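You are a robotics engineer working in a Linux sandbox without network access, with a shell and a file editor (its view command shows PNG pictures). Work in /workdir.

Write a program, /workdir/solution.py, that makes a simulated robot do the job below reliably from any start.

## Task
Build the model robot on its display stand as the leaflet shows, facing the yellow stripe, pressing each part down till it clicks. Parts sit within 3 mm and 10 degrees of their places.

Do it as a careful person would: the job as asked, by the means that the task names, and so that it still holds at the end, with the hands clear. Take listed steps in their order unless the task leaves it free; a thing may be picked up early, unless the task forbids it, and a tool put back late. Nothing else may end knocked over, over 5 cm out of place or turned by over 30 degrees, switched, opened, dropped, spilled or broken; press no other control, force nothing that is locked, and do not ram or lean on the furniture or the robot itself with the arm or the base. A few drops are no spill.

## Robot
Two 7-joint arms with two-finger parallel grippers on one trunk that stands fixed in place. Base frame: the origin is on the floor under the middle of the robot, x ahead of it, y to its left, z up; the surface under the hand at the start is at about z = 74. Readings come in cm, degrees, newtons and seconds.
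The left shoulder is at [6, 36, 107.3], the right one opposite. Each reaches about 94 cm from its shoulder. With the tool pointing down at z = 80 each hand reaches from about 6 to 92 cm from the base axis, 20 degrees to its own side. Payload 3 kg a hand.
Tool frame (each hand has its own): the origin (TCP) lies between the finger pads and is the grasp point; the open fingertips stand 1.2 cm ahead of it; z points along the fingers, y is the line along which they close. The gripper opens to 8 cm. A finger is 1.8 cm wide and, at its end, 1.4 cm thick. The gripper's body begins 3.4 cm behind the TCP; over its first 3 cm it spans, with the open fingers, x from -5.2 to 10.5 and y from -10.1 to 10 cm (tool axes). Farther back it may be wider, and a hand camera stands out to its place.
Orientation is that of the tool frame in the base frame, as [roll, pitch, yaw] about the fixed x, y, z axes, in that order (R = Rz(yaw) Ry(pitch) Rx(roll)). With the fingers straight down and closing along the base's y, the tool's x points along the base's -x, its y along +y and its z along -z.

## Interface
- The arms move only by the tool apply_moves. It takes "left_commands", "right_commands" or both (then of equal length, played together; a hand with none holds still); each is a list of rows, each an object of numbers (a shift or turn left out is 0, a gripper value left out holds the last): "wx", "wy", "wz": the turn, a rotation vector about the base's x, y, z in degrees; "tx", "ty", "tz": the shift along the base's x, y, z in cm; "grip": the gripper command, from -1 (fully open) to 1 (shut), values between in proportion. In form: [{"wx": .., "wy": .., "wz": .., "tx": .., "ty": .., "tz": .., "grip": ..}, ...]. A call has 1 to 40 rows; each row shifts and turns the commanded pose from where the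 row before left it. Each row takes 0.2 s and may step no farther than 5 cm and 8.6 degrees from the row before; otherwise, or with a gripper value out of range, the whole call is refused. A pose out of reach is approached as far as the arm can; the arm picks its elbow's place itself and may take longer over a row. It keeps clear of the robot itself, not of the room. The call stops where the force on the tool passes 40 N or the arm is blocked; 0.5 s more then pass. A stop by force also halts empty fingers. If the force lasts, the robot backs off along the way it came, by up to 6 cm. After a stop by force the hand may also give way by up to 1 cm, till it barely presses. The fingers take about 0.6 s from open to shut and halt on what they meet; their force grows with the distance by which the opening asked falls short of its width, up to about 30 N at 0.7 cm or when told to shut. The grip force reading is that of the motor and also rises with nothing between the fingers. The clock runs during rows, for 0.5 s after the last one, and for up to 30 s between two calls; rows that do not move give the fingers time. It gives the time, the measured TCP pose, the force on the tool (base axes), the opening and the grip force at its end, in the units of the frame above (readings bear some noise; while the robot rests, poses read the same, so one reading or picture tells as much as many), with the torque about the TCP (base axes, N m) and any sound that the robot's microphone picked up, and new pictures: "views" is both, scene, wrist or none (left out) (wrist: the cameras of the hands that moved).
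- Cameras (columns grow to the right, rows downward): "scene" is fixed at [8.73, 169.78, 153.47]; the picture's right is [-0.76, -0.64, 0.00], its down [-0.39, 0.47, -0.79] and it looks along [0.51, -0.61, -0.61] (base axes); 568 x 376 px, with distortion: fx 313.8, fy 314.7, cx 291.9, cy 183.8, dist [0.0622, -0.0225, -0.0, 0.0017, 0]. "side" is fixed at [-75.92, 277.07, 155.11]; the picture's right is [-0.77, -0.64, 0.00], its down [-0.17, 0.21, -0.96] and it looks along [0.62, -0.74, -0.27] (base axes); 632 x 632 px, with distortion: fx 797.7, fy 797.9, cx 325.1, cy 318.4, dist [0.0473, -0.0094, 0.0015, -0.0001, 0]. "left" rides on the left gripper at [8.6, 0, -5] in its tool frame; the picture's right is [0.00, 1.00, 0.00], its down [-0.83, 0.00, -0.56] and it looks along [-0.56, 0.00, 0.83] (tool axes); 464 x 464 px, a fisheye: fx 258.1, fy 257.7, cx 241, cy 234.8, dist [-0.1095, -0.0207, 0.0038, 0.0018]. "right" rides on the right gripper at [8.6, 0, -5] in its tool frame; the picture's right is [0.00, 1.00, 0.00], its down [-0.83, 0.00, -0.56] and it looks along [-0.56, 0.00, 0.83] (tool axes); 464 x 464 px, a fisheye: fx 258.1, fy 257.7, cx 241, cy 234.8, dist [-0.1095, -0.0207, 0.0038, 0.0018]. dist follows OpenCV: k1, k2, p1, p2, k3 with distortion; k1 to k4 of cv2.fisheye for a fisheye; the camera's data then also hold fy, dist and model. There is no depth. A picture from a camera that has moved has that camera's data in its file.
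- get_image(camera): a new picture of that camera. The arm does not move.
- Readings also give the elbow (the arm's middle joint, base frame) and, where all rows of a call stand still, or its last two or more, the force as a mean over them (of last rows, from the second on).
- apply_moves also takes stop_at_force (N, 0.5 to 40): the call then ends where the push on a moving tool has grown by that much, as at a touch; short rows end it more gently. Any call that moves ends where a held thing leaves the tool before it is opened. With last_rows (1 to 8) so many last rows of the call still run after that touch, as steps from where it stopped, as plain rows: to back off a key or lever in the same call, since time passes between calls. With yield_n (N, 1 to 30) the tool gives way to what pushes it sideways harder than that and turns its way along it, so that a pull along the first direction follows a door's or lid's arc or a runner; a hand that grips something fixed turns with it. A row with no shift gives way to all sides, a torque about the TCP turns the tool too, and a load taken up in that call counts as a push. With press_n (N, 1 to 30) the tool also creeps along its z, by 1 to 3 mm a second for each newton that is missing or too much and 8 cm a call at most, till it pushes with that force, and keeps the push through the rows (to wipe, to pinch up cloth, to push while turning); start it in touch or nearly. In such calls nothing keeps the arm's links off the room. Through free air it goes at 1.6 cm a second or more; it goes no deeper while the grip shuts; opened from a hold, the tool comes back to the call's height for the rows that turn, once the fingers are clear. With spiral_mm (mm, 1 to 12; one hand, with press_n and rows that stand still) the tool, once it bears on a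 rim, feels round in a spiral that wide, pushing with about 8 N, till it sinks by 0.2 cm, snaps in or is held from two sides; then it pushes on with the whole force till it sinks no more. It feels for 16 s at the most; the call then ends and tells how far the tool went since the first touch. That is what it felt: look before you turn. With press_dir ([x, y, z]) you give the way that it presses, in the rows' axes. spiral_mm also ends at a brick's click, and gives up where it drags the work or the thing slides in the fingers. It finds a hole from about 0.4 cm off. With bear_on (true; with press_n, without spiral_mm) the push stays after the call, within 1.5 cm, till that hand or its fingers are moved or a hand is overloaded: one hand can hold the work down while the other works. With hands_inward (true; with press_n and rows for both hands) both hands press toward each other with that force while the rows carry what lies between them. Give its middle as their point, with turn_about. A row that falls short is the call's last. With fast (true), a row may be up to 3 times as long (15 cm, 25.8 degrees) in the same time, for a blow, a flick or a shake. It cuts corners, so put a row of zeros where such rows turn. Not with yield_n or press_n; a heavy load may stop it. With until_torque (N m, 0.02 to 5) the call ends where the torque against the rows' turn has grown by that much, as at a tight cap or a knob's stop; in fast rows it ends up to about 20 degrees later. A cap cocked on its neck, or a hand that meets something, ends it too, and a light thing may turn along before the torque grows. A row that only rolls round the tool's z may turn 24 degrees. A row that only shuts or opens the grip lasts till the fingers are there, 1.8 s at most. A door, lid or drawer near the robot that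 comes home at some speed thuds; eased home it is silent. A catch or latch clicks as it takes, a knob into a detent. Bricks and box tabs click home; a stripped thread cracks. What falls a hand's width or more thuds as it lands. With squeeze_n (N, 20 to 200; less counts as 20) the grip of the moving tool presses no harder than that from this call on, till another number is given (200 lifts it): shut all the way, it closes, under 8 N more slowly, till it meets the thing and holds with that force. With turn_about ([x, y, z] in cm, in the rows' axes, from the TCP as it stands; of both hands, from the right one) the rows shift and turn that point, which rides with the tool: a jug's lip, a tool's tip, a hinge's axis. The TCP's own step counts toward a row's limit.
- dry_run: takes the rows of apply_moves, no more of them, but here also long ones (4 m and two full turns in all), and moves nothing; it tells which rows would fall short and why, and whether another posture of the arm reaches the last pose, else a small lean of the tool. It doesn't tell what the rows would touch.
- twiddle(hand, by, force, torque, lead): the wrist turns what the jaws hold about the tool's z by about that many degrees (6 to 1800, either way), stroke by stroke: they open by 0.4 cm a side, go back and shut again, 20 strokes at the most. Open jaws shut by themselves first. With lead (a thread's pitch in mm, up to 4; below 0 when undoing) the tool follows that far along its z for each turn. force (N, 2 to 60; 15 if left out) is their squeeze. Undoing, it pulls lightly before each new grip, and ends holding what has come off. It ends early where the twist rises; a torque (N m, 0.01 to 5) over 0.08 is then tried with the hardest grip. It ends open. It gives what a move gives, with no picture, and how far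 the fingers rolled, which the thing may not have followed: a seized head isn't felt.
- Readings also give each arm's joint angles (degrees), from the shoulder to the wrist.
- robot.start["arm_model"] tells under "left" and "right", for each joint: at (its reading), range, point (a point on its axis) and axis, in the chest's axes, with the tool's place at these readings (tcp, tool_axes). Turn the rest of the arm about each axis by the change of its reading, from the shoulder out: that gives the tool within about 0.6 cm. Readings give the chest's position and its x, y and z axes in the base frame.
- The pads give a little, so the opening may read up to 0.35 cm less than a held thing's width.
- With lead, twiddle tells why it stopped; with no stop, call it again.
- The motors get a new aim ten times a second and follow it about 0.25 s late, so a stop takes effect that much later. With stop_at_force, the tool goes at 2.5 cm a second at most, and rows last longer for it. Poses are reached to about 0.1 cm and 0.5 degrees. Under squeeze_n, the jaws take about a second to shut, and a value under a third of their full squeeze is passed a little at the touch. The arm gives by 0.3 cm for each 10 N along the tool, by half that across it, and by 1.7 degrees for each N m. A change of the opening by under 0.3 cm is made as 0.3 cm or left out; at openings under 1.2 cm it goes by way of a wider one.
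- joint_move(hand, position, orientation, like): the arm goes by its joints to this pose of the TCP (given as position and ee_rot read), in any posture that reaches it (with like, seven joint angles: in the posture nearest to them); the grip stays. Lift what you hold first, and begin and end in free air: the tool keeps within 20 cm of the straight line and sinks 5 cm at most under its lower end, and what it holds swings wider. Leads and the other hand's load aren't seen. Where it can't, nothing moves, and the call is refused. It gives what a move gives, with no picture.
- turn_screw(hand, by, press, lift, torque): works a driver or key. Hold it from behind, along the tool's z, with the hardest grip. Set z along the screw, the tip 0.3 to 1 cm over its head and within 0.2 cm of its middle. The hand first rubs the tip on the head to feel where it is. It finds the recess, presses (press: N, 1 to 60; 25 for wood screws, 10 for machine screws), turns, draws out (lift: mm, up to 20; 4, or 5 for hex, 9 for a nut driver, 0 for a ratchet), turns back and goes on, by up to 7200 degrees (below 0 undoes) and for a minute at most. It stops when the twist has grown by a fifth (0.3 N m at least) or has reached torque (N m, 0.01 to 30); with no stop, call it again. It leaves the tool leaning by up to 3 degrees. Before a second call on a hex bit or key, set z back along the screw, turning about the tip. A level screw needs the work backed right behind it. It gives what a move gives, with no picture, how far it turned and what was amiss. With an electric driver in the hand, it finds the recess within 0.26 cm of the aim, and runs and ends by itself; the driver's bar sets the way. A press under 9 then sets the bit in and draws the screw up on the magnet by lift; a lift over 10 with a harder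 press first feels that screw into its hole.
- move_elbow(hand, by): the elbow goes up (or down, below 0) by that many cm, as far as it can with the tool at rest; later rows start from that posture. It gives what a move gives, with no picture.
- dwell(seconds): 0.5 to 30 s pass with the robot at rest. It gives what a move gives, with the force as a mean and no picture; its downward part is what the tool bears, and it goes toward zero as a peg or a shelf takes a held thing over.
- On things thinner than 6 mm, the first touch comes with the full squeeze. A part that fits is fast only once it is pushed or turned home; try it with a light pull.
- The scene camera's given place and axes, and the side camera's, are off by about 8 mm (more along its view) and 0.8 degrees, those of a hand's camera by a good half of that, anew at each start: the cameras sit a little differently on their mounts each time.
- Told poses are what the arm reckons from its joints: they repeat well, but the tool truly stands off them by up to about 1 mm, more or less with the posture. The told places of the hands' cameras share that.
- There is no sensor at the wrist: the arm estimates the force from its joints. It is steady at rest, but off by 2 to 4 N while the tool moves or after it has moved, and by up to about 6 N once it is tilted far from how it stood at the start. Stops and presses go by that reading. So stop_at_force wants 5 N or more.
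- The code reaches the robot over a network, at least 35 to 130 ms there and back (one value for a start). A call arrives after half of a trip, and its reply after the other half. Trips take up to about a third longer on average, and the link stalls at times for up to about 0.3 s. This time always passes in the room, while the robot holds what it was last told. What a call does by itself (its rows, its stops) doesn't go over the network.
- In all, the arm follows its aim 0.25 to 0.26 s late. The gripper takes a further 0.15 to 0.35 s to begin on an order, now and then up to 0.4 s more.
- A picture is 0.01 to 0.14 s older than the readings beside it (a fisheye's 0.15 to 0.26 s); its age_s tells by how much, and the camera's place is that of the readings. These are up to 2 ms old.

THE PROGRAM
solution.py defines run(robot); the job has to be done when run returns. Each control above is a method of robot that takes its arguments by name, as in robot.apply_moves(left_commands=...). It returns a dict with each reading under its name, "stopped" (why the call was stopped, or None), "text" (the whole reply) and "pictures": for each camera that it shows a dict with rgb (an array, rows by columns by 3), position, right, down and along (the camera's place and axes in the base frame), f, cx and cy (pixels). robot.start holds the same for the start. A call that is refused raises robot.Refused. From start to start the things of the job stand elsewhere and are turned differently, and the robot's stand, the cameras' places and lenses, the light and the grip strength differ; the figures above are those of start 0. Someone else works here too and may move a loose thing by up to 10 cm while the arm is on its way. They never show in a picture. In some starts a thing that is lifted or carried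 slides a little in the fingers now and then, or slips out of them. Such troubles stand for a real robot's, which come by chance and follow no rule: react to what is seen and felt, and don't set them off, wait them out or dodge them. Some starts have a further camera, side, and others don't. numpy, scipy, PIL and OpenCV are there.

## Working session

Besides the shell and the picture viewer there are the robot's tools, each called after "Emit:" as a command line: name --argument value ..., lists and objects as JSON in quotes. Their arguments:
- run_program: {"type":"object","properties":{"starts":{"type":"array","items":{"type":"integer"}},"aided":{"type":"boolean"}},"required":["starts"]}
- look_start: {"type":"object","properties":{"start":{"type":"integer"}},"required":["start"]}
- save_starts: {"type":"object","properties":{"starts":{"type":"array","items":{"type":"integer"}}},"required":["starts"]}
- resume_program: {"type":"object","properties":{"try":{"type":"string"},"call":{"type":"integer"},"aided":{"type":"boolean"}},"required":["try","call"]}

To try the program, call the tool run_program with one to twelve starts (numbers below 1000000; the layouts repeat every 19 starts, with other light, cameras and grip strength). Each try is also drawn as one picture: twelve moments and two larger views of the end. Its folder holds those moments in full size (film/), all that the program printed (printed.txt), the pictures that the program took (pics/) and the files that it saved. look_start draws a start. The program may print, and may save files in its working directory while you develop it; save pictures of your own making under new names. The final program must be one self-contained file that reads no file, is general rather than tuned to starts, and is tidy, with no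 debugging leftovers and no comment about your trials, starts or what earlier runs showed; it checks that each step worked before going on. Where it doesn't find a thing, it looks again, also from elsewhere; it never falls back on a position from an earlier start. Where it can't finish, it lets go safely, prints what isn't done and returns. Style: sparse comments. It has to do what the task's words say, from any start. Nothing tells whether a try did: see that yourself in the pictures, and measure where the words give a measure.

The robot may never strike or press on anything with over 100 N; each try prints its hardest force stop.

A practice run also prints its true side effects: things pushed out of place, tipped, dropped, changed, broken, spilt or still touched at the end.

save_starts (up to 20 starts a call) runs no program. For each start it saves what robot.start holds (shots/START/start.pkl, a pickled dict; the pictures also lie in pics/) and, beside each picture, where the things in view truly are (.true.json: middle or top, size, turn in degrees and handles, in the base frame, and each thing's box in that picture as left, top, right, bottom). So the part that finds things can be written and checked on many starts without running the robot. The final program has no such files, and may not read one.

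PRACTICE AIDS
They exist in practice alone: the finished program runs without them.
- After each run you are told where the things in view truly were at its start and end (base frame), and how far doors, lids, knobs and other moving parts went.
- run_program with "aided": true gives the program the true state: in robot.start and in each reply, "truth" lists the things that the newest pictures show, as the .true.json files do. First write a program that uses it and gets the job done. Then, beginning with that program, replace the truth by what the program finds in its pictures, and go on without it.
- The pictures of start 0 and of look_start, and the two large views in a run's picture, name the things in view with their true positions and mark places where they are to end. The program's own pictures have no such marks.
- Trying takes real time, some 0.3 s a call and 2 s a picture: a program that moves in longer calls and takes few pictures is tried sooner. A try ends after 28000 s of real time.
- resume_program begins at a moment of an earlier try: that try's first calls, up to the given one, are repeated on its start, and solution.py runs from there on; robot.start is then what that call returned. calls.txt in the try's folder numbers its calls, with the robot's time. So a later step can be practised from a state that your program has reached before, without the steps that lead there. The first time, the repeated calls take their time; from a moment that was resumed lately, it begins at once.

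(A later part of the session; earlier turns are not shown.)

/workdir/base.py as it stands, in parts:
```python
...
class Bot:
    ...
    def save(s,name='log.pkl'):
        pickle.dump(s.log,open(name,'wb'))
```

View /workdir/v/a.png

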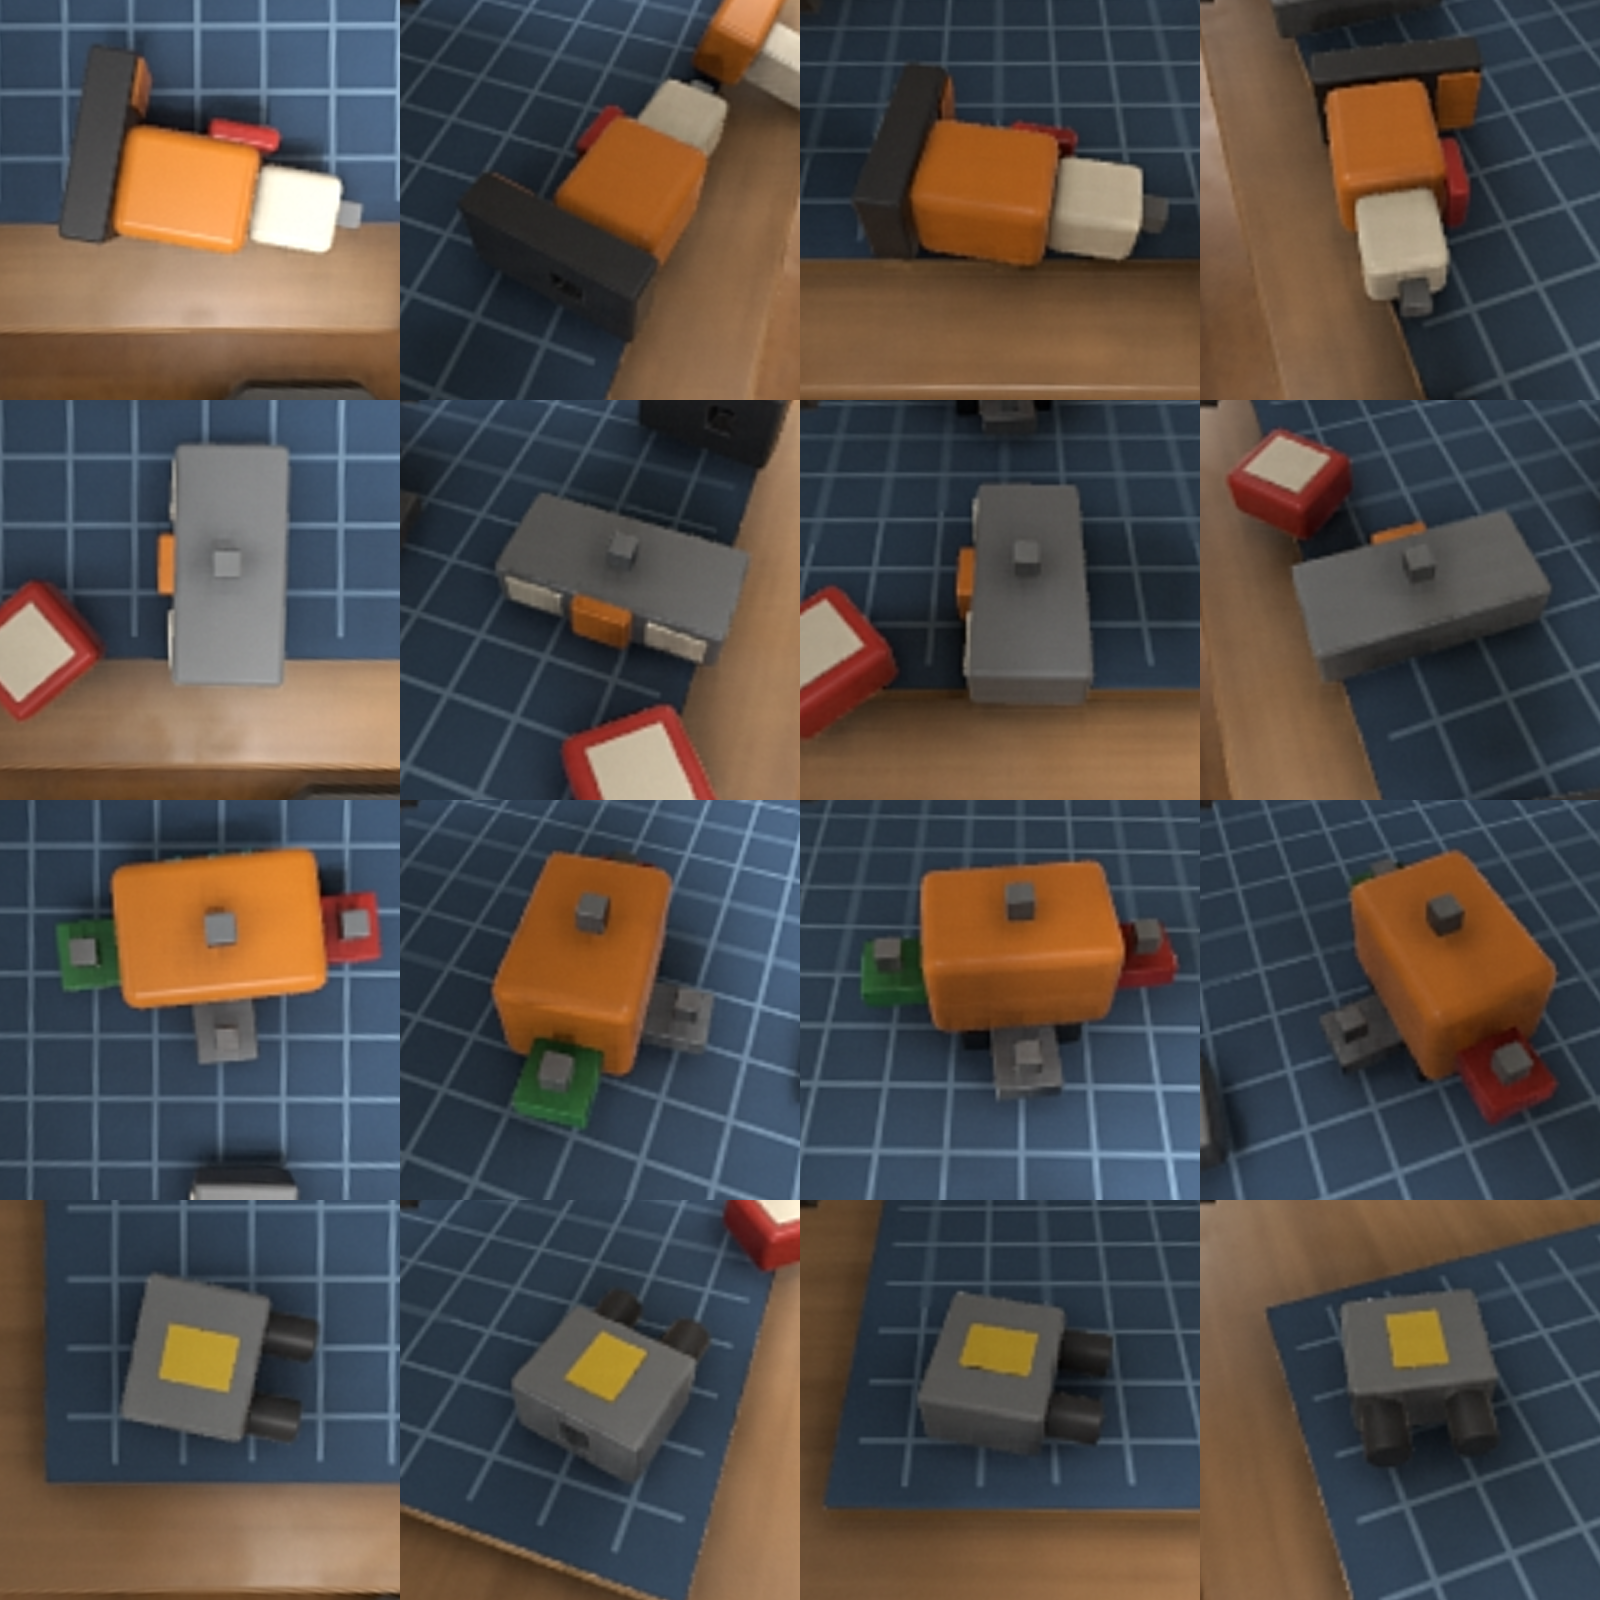

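View /workdir/v/b.png

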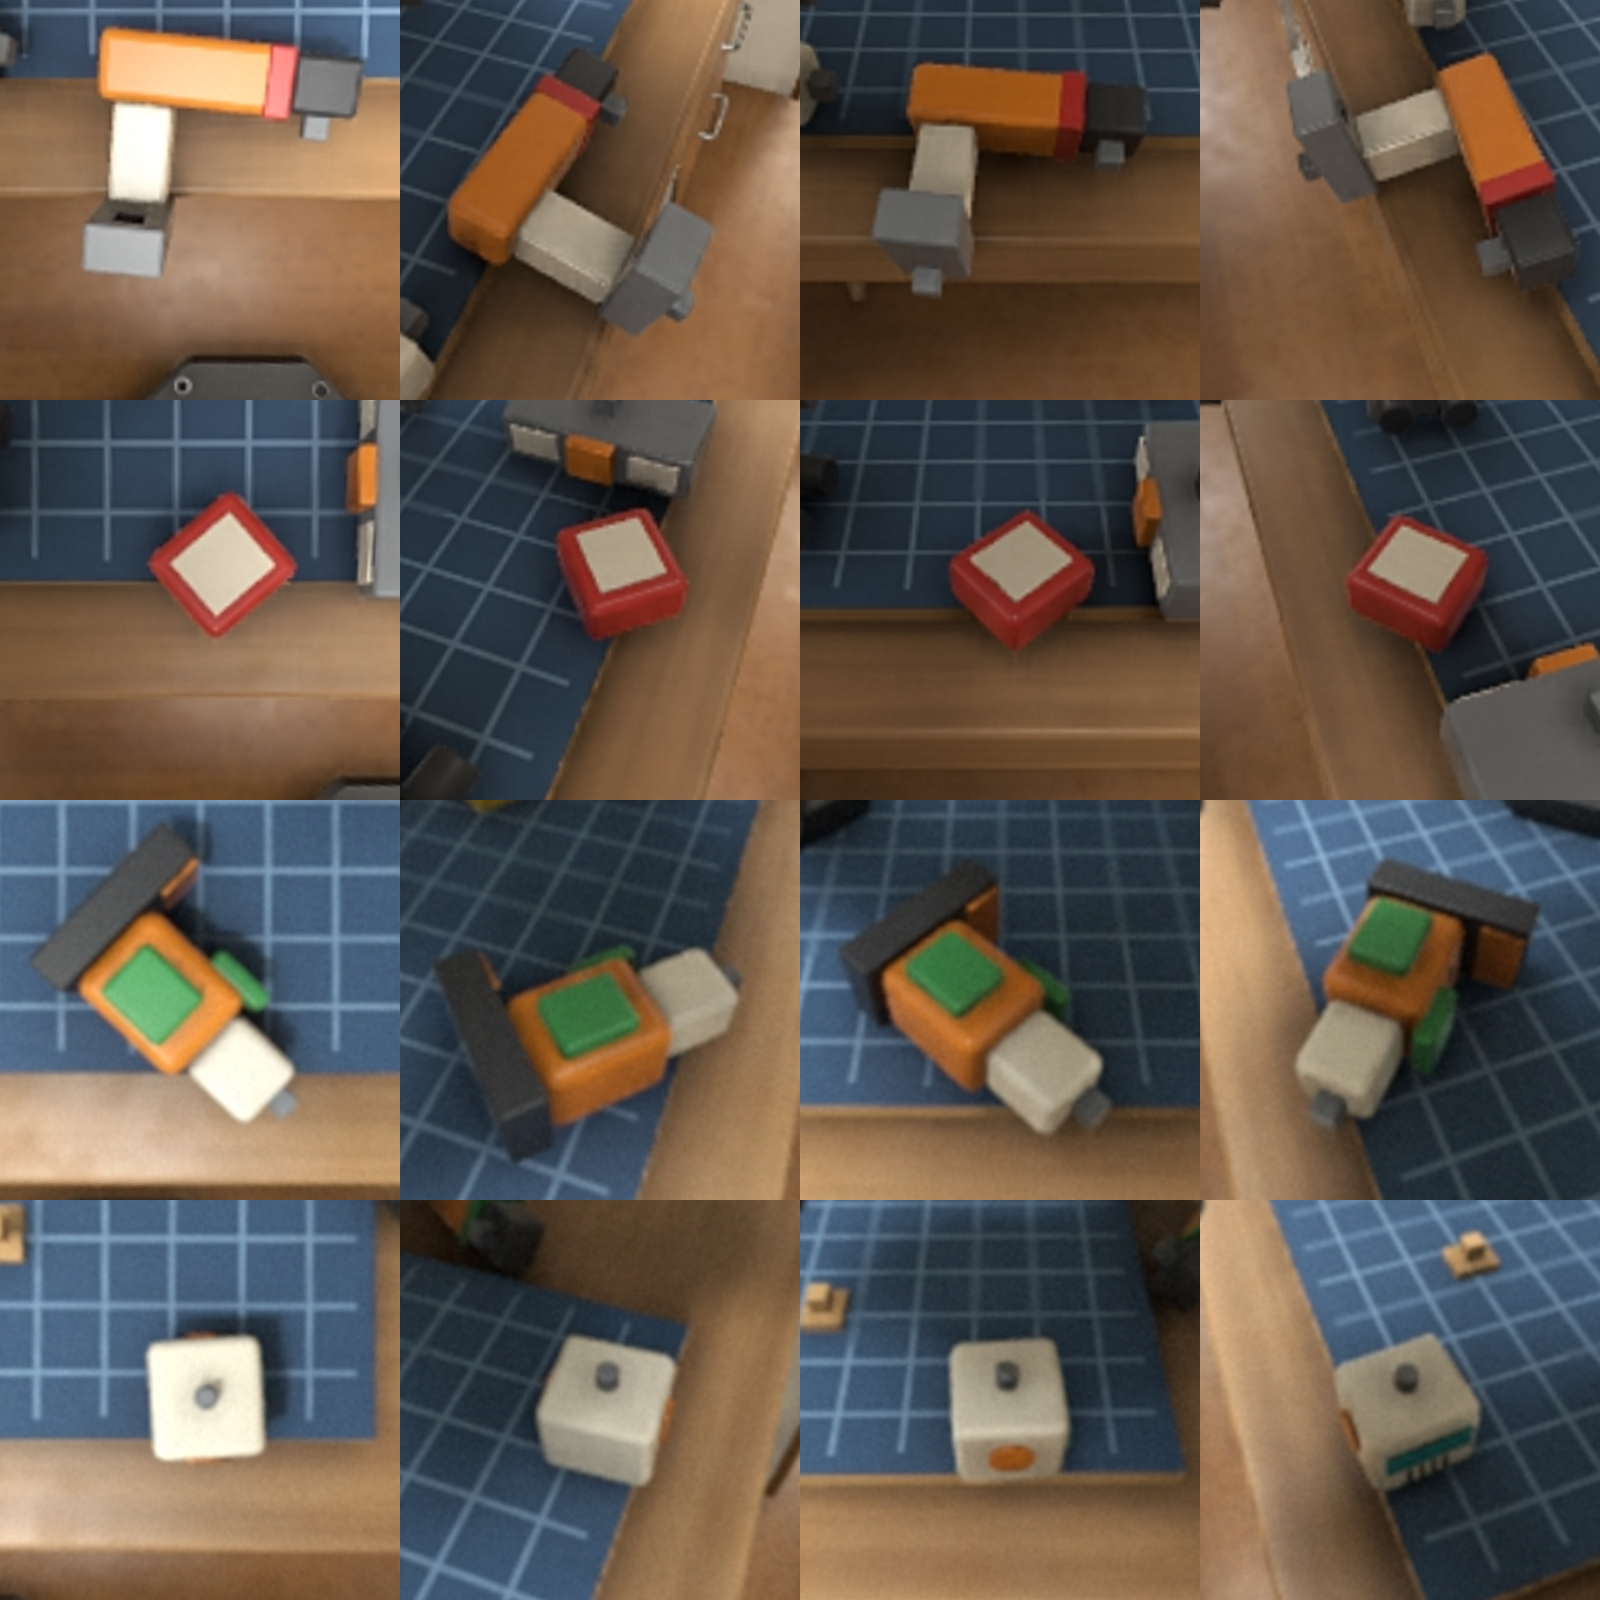

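View /workdir/v/c.png

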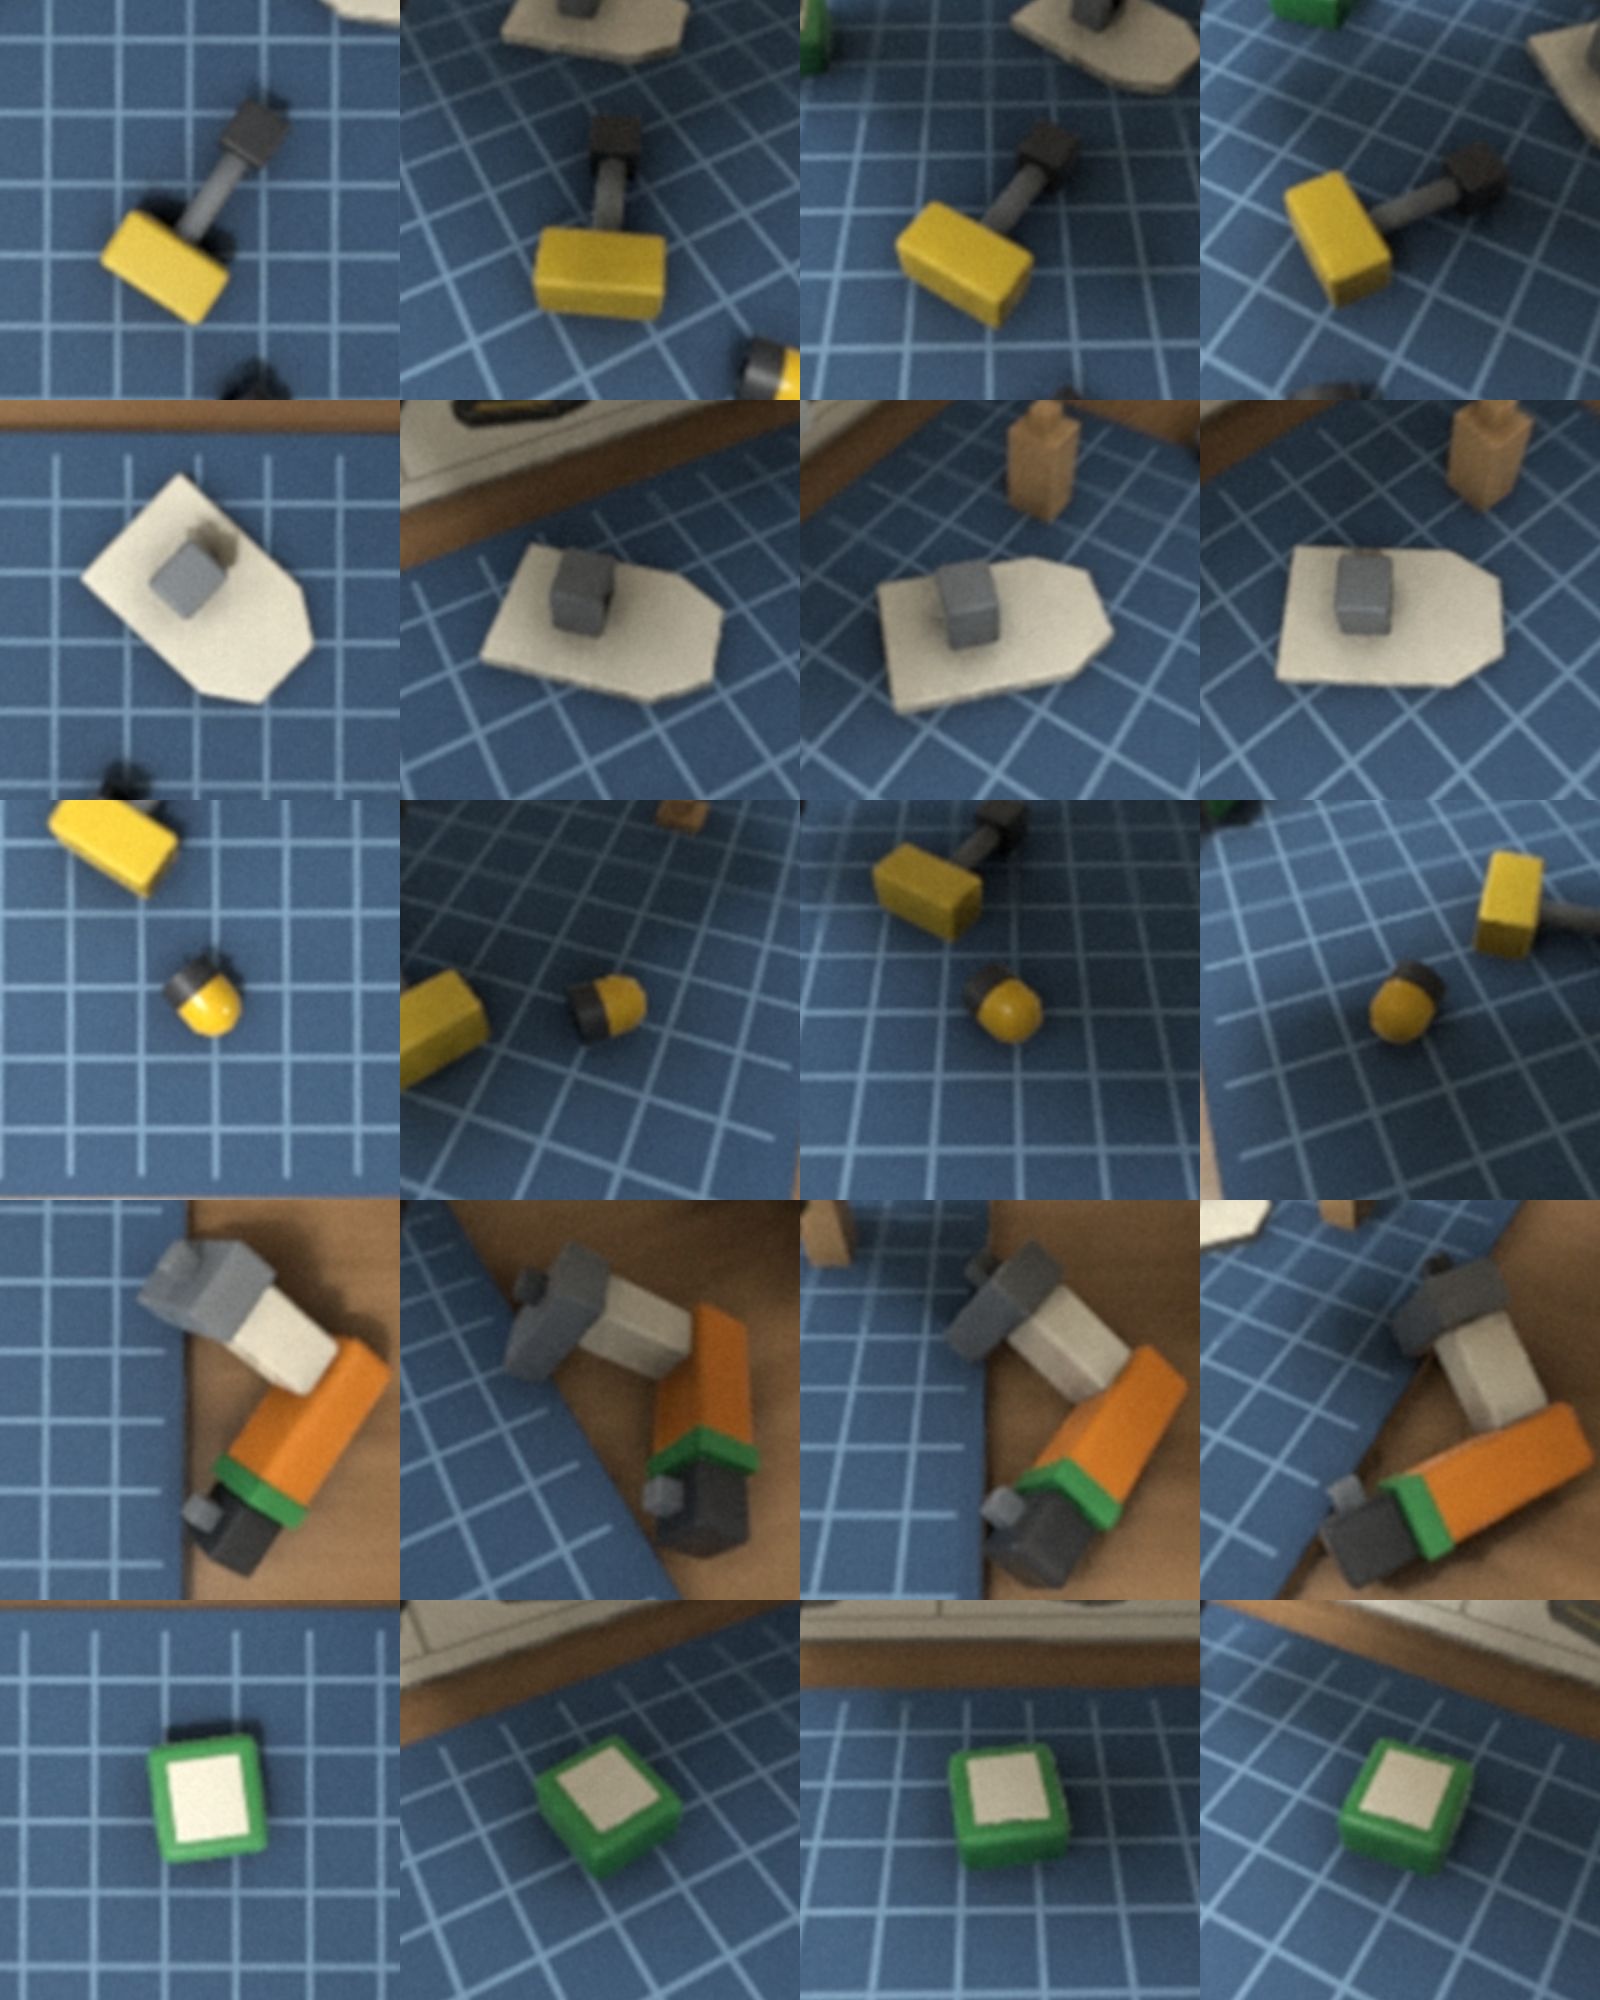

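```bash
cd /workdir; cat > vis.py <<'E'
import numpy as np, cv2
from scipy.spatial.transform import Rotation as Rot

def rot(v):
    return Rot.from_rotvec(v).as_matrix()
def frame(R=np.eye(3),p=(0,0,0)):
    T=np.eye(4); T[:3,:3]=R; T[:3,3]=p; return T
def twist(x):
    return frame(rot(x[3:6]),x[:3])
def inv(T):
    return frame(T[:3,:3].T,-T[:3,:3].T@T[:3,3])
def apply(T,P):
    return P@T[:3,:3].T+T[:3,3]
def untwist(T):
    return np.r_[T[:3,3],Rot.from_matrix(T[:3,:3]).as_rotvec()]

class View:
    def __init__(s,pic,fix=np.eye(4)):
        A=np.array([pic['right'],pic['down'],pic['along']],float).T
        u,_,v=np.linalg.svd(A)
        s.told=frame(u@v,pic['position']); s.T=s.told@fix
        s.f=np.array([pic['f'],pic['fy']]); s.c=np.array([pic['cx'],pic['cy']]); s.k=np.array(pic['dist'],float)
        s.rgb=pic['rgb']; s.img=pic['rgb'].astype(np.float32)
    def lens(s,Q):
        r=np.hypot(Q[...,0],Q[...,1])+1e-9; th=np.arctan2(r,Q[...,2]); t2=np.minimum(th*th,2.0); k=s.k
        td=th*(1+t2*(k[0]+t2*(k[1]+t2*(k[2]+t2*k[3]))))
        return Q[...,:2]*(td/r)[...,None]*s.f+s.c
    def project(s,P,T=None):
        T=s.T if T is None else T
        return s.lens((P-T[:3,3])@T[:3,:3])
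    def rays(s,uv):
        a=(uv-s.c)/s.f; td=np.linalg.norm(a,axis=-1)+1e-9
        th=np.linspace(0,1.4,400); t2=th*th; k=s.k
        th=np.interp(td,th*(1+t2*(k[0]+t2*(k[1]+t2*(k[2]+t2*k[3])))),th)
        return np.concatenate([a*(np.sin(th)/td)[...,None],np.cos(th)[...,None]],-1)@s.T[:3,:3].T
    def inside(s,uv,m=4):
        h,w=s.rgb.shape[:2]
        return (np.linalg.norm(uv-s.c,axis=-1)<238-m)&(uv[...,0]>m)&(uv[...,1]>m)&(uv[...,0]<w-1-m)&(uv[...,1]<h-1-m)
    def sample(s,uv,img=None,mode=cv2.INTER_LINEAR):
        img=s.img if img is None else img
        sh=uv.shape[:-1]; q=uv.reshape(-1,2).astype(np.float32); n=len(q)
        q=np.concatenate([q,np.zeros((-n%512 or 512*(n==0),2),np.float32)]).reshape(-1,512,2)
        o=cv2.remap(img,q,None,mode)
        return o.reshape((-1,)+img.shape[2:])[:n].reshape(sh+img.shape[2:])

def grid_points():
    a=np.array([(x,y,0,0,1,0) for x in np.arange(-11,11.1,2) for y in np.arange(-42,42.1,2)],float)
    b=np.array([(x,y,0,1,0,0) for x in np.arange(-10,10.1,2) for y in np.arange(-43,43.1,2)],float)
    g=np.vstack([a,b]); al=np.cross(g[:,3:],[0,0,1.])
    return np.vstack([g[:,:3]+al*d for d in(-.4,.4)]),np.vstack([g[:,3:]]*2),np.vstack([al]*2)
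GP,GN,GA=grid_points()

def grid_marks(v,B,reach,radius=40,centre=None):
    """ridge positions of the mat's lines: board points, pixel, pixel normal"""
    P=apply(B,GP); N=GN@B[:3,:3].T; A=GA@B[:3,:3].T
    uv=v.project(P); un=v.project(P+N*.01)-uv; ua=v.project(P+A*.01)-uv
    n=np.stack([ua[:,1],-ua[:,0]],1); n/=np.linalg.norm(n,axis=1)[:,None]
    sc=(n*un).sum(1)*100
    ok=v.inside(uv,8)&(np.abs(sc)>5)&(np.linalg.norm(ua,axis=1)>.04)
    if centre is not None: ok&=np.linalg.norm((P-centre)[:,:2],axis=1)<radius
    i=np.flatnonzero(ok); s=np.arange(-reach-.3,reach+.301,.025)
    Q=P[i,None,None]+N[i,None,None]*s[:,None,None]+A[i,None,None]*np.array([-.25,0,.25])[:,None]
    c=v.sample(v.project(Q)).mean(2)
    g=c[...,1]; from scipy.ndimage import gaussian_filter1d as gf
    g=gf(g,2,axis=1)
    rid=g[:,12:-12]-np.maximum(g[:,:-24],g[:,24:]); j=rid.argmax(1); r=np.arange(len(i))
    lo,hi=c[r,j],c[r,j+24]
    blue=lambda q:(q[:,2]>1.3*q[:,0])&(q[:,2]>1.08*q[:,1])&(q[:,1]>1.1*q[:,0])
    w=np.arange(25); seg=g[r[:,None],j[:,None]+w]; seg=seg-(seg[:,:1]+(seg[:,-1:]-seg[:,:1])*w/24)
    seg=np.maximum(seg-.35*seg.max(1,keepdims=True),0)
    off=s[j]+(seg*w).sum(1)/(seg.sum(1)+1e-6)*.025
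    good=blue(lo)&blue(hi)&(rid[r,j]>.12*lo[:,1]+2)&(np.abs(lo[:,1]-hi[:,1])<.6*rid[r,j])&(j>0)&(j<rid.shape[1]-1)
    i=i[good]
    return GP[i],v.project(P[i]+N[i]*off[good,None]),n[i]

def solve(res,x0,scale,iters=6,prior=None):
    x=np.array(x0,float)
    for _ in range(iters):
        r=res(x); J=np.stack([(res(x+1e-5*e)-r)/1e-5 for e in np.eye(len(x))],1)
        w=1/(1+(r/scale)**2)
        H=J.T@(J*w[:,None]); g=J.T@(w*r)
        if prior is not None: H=H+np.diag(prior); g=g+prior*(x-x0)
        x=x-np.linalg.solve(H+1e-9*np.eye(len(x)),g)
    return x,res(x)
E
cat > cal1.py <<'E'
import pickle,sys
from vis import *
np.set_printoptions(precision=3,suppress=True,linewidth=160)
def calib(L,B0,verbose=True):
    fix={}
    for h in ('left','right'):
        V=[View(l['pic']) for l in L if l['hand']==h]
        if not V: continue
        F=np.eye(4); B=B0.copy()
        near=V[:4]
        for it,(reach,rad) in enumerate([(.9,8),(.9,10),(.8,13),(.6,18),(.5,30),(.3,60),(.3,60)]):
            VV=near if it<5 else V
            M=[]
            for v in VV:
                v.T=v.told@F
                M.append(grid_marks(v,B,reach,rad,v.T[:3,3]*.6+.4*B[:3,3]))
            def res(x):
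                Fx=F@twist(x[:6]); Bx=B@twist(x[6:])
                return np.concatenate([((v.project(apply(Bx,p),v.told@Fx)-u)*n).sum(1) for v,(p,u,n) in zip(VV,M)])
            x,r=solve(res,np.zeros(12),1+3*reach,4,np.array([1,1,1,1e3,1e3,1e3,1e3,1e3,1e3,1e6,1e6,1e6])*(1 if it>3 else 30))
            F=F@twist(x[:6]); B=B@twist(x[6:])
            if verbose: print(h,it,len(r),np.median(np.abs(r)),untwist(F)*[1,1,1,57.3,57.3,57.3],untwist(B)*[1,1,1,57.3,57.3,57.3])
        fix[h]=F
    return fix
def pin(v,B,n=2):
    for reach in (.4,.25)[:n]:
        p,u,nn=grid_marks(v,B,reach)
        x,r=solve(lambda x:((v.project(apply(B,p),v.T@twist(x))-u)*nn).sum(1),np.zeros(6),.5,4,np.array([10,10,10,1e4,1e4,1e4]))
        v.T=v.T@twist(x)
    return p,u,nn,r
if __name__=='__main__':
    L=pickle.load(open(sys.argv[1],'rb'))
    B=frame(p=[float(sys.argv[2]),float(sys.argv[3]),74.8])
    fix=calib(L,B)
    MM={'left':[],'right':[]}
    for l in L:
        v=View(l['pic'],fix[l['hand']]); T0=v.T.copy()
        p,u,n,r=pin(v,B); MM[l['hand']].append((v,p,u,n))
        D=v.T@inv(T0)
        print(l['hand'],'%-22s'%l['tag'],len(r),round(np.median(np.abs(r)),3),'tcp err',apply(D,l['pose'][0])-l['pose'][0],untwist(D)[3:]*57.3)
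    for h,M in MM.items():
        M=M[:12]; f0=M[0][0].f.copy(); c0=M[0][0].c.copy(); k0=M[0][0].k.copy()
        def res(x):
            o=[]
            for i,(v,p,u,n) in enumerate(M):
                v.f=f0+x[:2]; v.c=c0+x[2:4]; v.k=k0+np.r_[x[4:6],0,0]
                o.append(((v.project(apply(B,p),v.T@twist(x[6+6*i:12+6*i]))-u)*n).sum(1))
            return np.concatenate(o)
        x,r=solve(res,np.zeros(6+6*len(M)),.5,3)
        print(h,'intrinsics change',x[:6],np.median(np.abs(r)))
E
time python3 cal1.py runs/004_start9/log.pkl 63.5 0
```

```text
left 0 414 3.7376736285404006 [ 0.638  0.542 -0.07   0.075  0.461 -2.361] [63.571  0.004 74.799 -0.008 -0.003 -0.   ]
left 1 757 1.3208127415685078 [ 0.856  0.934 -0.442 -0.578 -0.468 -0.535] [63.669 -0.036 74.801 -0.009 -0.012 -0.005]
left 2 1210 1.291200225887228 [ 0.654  0.523 -0.773 -2.039 -0.217  0.083] [63.766 -0.067 74.809 -0.012 -0.024 -0.006]
left 3 1696 1.2551288020229379 [ 0.556  0.312 -0.809 -2.644 -0.036  0.063] [63.823 -0.09  74.826 -0.013 -0.038 -0.002]
left 4 2043 1.1802864894745497 [ 0.423  0.614 -1.038 -2.377  0.156 -0.081] [63.935 -0.146 75.13  -0.006 -0.172  0.212]
left 5 5340 1.0200466166630597 [ 0.386  1.093 -1.285 -1.887  0.201 -0.012] [64.076 -0.154 75.518  0.088 -0.083  0.163]
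left 6 6149 1.0296005986423424 [ 0.394  1.366 -1.384 -1.578  0.158  0.056] [64.132 -0.158 75.752  0.151  0.174  0.068]
right 0 465 0.31816334348068576 [ 0.146  0.113 -0.765 -0.179  0.11   0.174] [63.488 -0.008 74.8    0.001  0.001 -0.002]
right 1 695 0.281465056650357 [ 0.172  0.109 -0.796 -0.185  0.037  0.107] [63.474 -0.016 74.8    0.002  0.002 -0.003]
right 2 1100 0.23739583209979975 [ 0.196  0.132 -0.806 -0.114 -0.028  0.046] [63.46  -0.024 74.801  0.003  0.004 -0.005]
right 3 1791 0.20199959018864277 [ 0.187  0.13  -0.818 -0.11  -0.021  0.047] [63.448 -0.03  74.801  0.004  0.009 -0.006]
right 4 2322 0.19403753593575002 [ 0.179  0.106 -0.815 -0.106 -0.023  0.07 ] [63.425 -0.039 74.785  0.007  0.115 -0.027]
right 5 13493 0.238664579688334 [ 0.158  0.091 -0.82  -0.179  0.011  0.03 ] [63.441 -0.04  74.809 -0.009  0.101  0.002]
right 6 13509 0.2395626547505041 [ 0.158  0.092 -0.821 -0.179  0.012  0.03 ] [63.441 -0.04  74.81  -0.009  0.099  0.002]
left stand                  652 0.167 tcp err [-0.142  0.179 -0.414] [-0.044  2.03  -0.12 ]
left stand                  218 0.332 tcp err [ 0.085  0.391 -0.4  ] [-0.728  1.213  0.218]
left stand                  446 0.183 tcp err [ 0.22   0.193 -1.357] [-0.026  1.567 -0.051]
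left stand                  230 0.51 tcp err [-0.11  -0.262 -0.515] [ 1.188  0.89  -0.465]
left red trimmed leg        208 0.252 tcp err [ 1.349  0.163 -0.751] [-0.094  0.46  -0.113]
left red trimmed leg        106 0.658 tcp err [ 0.301 -0.14  -0.203] [ 0.021  0.174 -0.495]
left red trimmed leg        75 0.054 tcp err [ 0.153 -0.07  -0.021] [-0.015  0.155 -0.136]
left red trimmed leg        123 0.868 tcp err [ 0.317 -0.078 -0.186] [0.268 0.557 0.594]
left robot waist            423 0.209 tcp err [-0.101  0.155 -0.745] [ 0.028  1.991 -0.019]
left robot waist            134 0.638 tcp err [ 0.419 -0.014 -0.092] [-0.375  0.778 -0.402]
left robot waist            106 0.481 tcp err [ 0.62   0.009 -0.237] [-0.589  0.882 -0.453]
left robot waist            116 0.663 tcp err [ 0.459 -0.048 -0.055] [0.243 1.205 0.704]
left robot chest            623 0.185 tcp err [-0.074  0.164 -0.732] [-0.012  2.109 -0.062]
left robot chest            168 0.278 tcp err [ 0.027  0.243 -0.212] [-1.645  0.623 -0.053]
left robot chest            149 0.489 tcp err [-0.295 -0.026  0.024] [-0.057 -1.483 -0.188]
left robot chest            131 0.606 tcp err [-0.202  0.119  0.195] [-0.62  -0.526 -0.14 ]
left robot backpack         275 0.209 tcp err [-0.17   0.141 -0.698] [ 0.102  1.694 -0.009]
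left robot backpack         64 0.449 tcp err [ 0.468 -0.539 -0.311] [ 0.181  0.619 -0.036]
left robot backpack         74 0.832 tcp err [ 0.396 -0.003 -0.248] [-0.177  0.362  0.429]
left robot backpack         164 0.198 tcp err [ 1.327  0.45  -1.336] [-1.7    0.592  0.111]
left red trimmed arm        149 0.224 tcp err [ 1.347  0.169 -0.897] [-0.137 -0.012 -0.48 ]
left red trimmed arm        114 0.716 tcp err [ 0.42   0.022 -0.05 ] [-0.008  0.993 -0.361]
left red trimmed arm        49 0.092 tcp err [ 0.046 -0.024  0.088] [-0.104  0.308 -0.046]
left red trimmed arm        73 0.58 tcp err [ 0.315  0.09  -0.139] [-0.112  0.434  0.419]
left red shoulder guard     145 0.356 tcp err [ 1.288  0.193 -0.803] [-0.195  0.351 -0.194]
left red shoulder guard     100 0.942 tcp err [ 0.2    0.057 -0.113] [-0.071  0.359 -0.139]
left red shoulder guard     45 0.116 tcp err [0.142 0.047 0.028] [-0.028  0.165 -0.016]
left red shoulder guard     82 0.761 tcp err [ 0.258  0.194 -0.134] [0.012 0.343 0.471]
right stand                  642 0.178 tcp err [ 0.04   0.089 -0.005] [-0.137 -0.063 -0.014]
right stand                  544 0.18 tcp err [0.05  0.055 0.009] [-0.074 -0.07  -0.008]
right stand                  587 0.2 tcp err [0.013 0.058 0.015] [-0.006 -0.148 -0.044]
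right stand                  554 0.187 tcp err [0.003 0.032 0.015] [ 0.051 -0.261 -0.018]
right green trimmed leg      498 0.203 tcp err [ 0.037  0.014 -0.013] [0.014 0.043 0.008]
right green trimmed leg      321 0.219 tcp err [0.042 0.029 0.013] [ 0.162 -0.023  0.041]
right green trimmed leg      353 0.165 tcp err [ 0.057  0.003 -0.004] [0.154 0.023 0.111]
right green trimmed leg      355 0.186 tcp err [0.022 0.019 0.014] [ 0.028 -0.083  0.073]
right robot head             353 0.198 tcp err [ 0.062  0.008 -0.014] [0.069 0.085 0.009]
right robot head             317 0.207 tcp err [0.041 0.049 0.021] [-0.009  0.072 -0.035]
right robot head             248 0.184 tcp err [ 0.021  0.026 -0.023] [ 0.077 -0.058  0.035]
right robot head             240 0.139 tcp err [0.063 0.023 0.04 ] [0.028 0.057 0.101]
right robot mallet           599 0.237 tcp err [ 0.088  0.066 -0.041] [-0.079 -0.11  -0.004]
right robot mallet           531 0.232 tcp err [ 0.034  0.017 -0.027] [ 0.052 -0.146  0.01 ]
right robot mallet           526 0.25 tcp err [ 0.055  0.052 -0.016] [-0.   -0.14  0.02]
right robot mallet           524 0.234 tcp err [ 0.043  0.053 -0.024] [-0.047 -0.114 -0.006]
right robot shield           513 0.209 tcp err [ 0.071  0.057 -0.011] [-0.158  0.03  -0.021]
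right robot shield           436 0.253 tcp err [0.031 0.052 0.012] [-0.025 -0.145 -0.013]
right robot shield           455 0.222 tcp err [0.022 0.046 0.017] [-0.068 -0.222 -0.031]
right robot shield           445 0.219 tcp err [0.011 0.065 0.011] [-0.139 -0.221 -0.046]
right yellow beacon          564 0.224 tcp err [ 0.04   0.045 -0.024] [-0.094 -0.084 -0.008]
right yellow beacon          424 0.205 tcp err [ 0.04   0.004 -0.048] [ 0.136 -0.222  0.083]
right yellow beacon          432 0.196 tcp err [ 0.03   0.047 -0.018] [ 0.018 -0.136  0.026]
right yellow beacon          430 0.229 tcp err [ 0.049  0.048 -0.007] [-0.193 -0.067  0.023]
right green trimmed arm      303 0.19 tcp err [ 0.033  0.035 -0.005] [ 0.027 -0.085 -0.005]
right green trimmed arm      253 0.207 tcp err [ 0.046  0.019 -0.014] [ 0.121 -0.088  0.038]
right green trimmed arm      254 0.186 tcp err [ 0.048  0.039 -0.008] [ 0.05  -0.052  0.039]
right green trimmed arm      229 0.152 tcp err [ 0.055  0.039 -0.027] [ 0.06  -0.133  0.012]
right green shoulder guard   430 0.228 tcp err [0.046 0.065 0.009] [-0.033 -0.018  0.033]
right green shoulder guard   389 0.244 tcp err [ 0.044  0.017 -0.019] [ 0.117 -0.136  0.035]
right green shoulder guard   391 0.259 tcp err [-0.011  0.024  0.026] [ 0.078 -0.276  0.082]
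right green shoulder guard   393 0.248 tcp err [ 0.006  0.048 -0.002] [ 0.021 -0.294  0.024]
left intrinsics change [ 4.028  4.006  0.059 -0.001 -0.012  0.001] 0.22901983355352784
right intrinsics change [ 0.872  0.681  0.25  -0.093 -0.004  0.002] 0.18113714129192923
real	0m4.697s
user	0m4.652s
sys	0m0.654s
```

```bash
cd /workdir; cat > meas.py <<'E'
from vis import *
from PIL import Image
def ortho(v,o,a,b,w,h,res=60,ticks=True,gain=1.0,step=1.0):
    o=np.array(o,float);a=np.array(a,float);b=np.array(b,float)
    X,Y=np.meshgrid((np.arange(int(w*res))+.5)/res-w/2,h/2-(np.arange(int(h*res))+.5)/res)
    im=v.sample(v.project(o+X[...,None]*a+Y[...,None]*b),mode=cv2.INTER_CUBIC)
    im=np.ascontiguousarray(np.clip(255*(np.maximum(im,0)/255)**(1/gain),0,255).astype(np.uint8))
    if ticks:
        for x in np.arange(-int(w/2),w/2+.01,step):
            for y in np.arange(-int(h/2),h/2+.01,step):
                c=(int((x+w/2)*res),int((h/2-y)*res))
                cv2.drawMarker(im,c,(255,0,255) if (x or y) else (0,255,255),cv2.MARKER_CROSS,7,1)
    return im
def sheet(ims,n,name='v/a.png'):
    while len(ims)%n: ims=ims+[np.zeros_like(ims[0])]
    Image.fromarray(np.vstack([np.hstack(ims[i:i+n]) for i in range(0,len(ims),n)])).save(name)
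E
python3 -c "
from meas import *
from cal1 import *
L=pickle.load(open('runs/004_start9/log.pkl','rb'))
B=frame(p=[63.5,0,74.8])
R=[l for l in L if l['hand']=='right']
F=calib(R,B,False)['right']
V=[View(l['pic'],F) for l in R[:4]]
for v in V: pin(v,B)
sheet([ortho(v,[67,0,76.2],[0,-1,0],[1,0,0],16,14,55,gain=1.4) for v in V],2)
# blob centroids by triangulation
for v in V:
    res=40;im=ortho(v,[67,0,76.2],[0,-1,0],[1,0,0],16,14,res,False).astype(float)
    r,g,b=im.transpose(2,0,1)
    for nm,m in (('red',r-g*1.5),('green',g-1.2*np.maximum(r,b)),('yel',np.minimum(r,g)-1.3*b)):
        k=m>.45*np.percentile(m,99.7); n,lab,st,ce=cv2.connectedComponentsWithStats(k.astype(np.uint8)); i=1+st[1:,4].argmax()
        print(nm,np.array([7-(ce[i,1]+.5)/res,8-(ce[i,0]+.5)/res]),st[i,2:4]/res,end=' | ')
    print()
"
```

```text
red [0.038 4.641] [1.2   1.625] | green [ 0.051 -4.581] [1.25 1.6 ] | yel [-4.858  0.023] [8.025 1.225] | 
red [0.041 4.633] [1.25 1.65] | green [ 0.061 -4.578] [1.25  1.675] | yel [-4.862  0.057] [8.025 1.25 ] | 
red [0.029 4.63 ] [1.225 1.625] | green [ 0.065 -4.594] [1.25 1.7 ] | yel [-4.87   0.081] [8.05  1.275] | 
red [0.032 4.625] [1.225 1.65 ] | green [ 0.042 -4.598] [1.275 1.675] | yel [-4.878  0.033] [8.05 1.25] | 
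```

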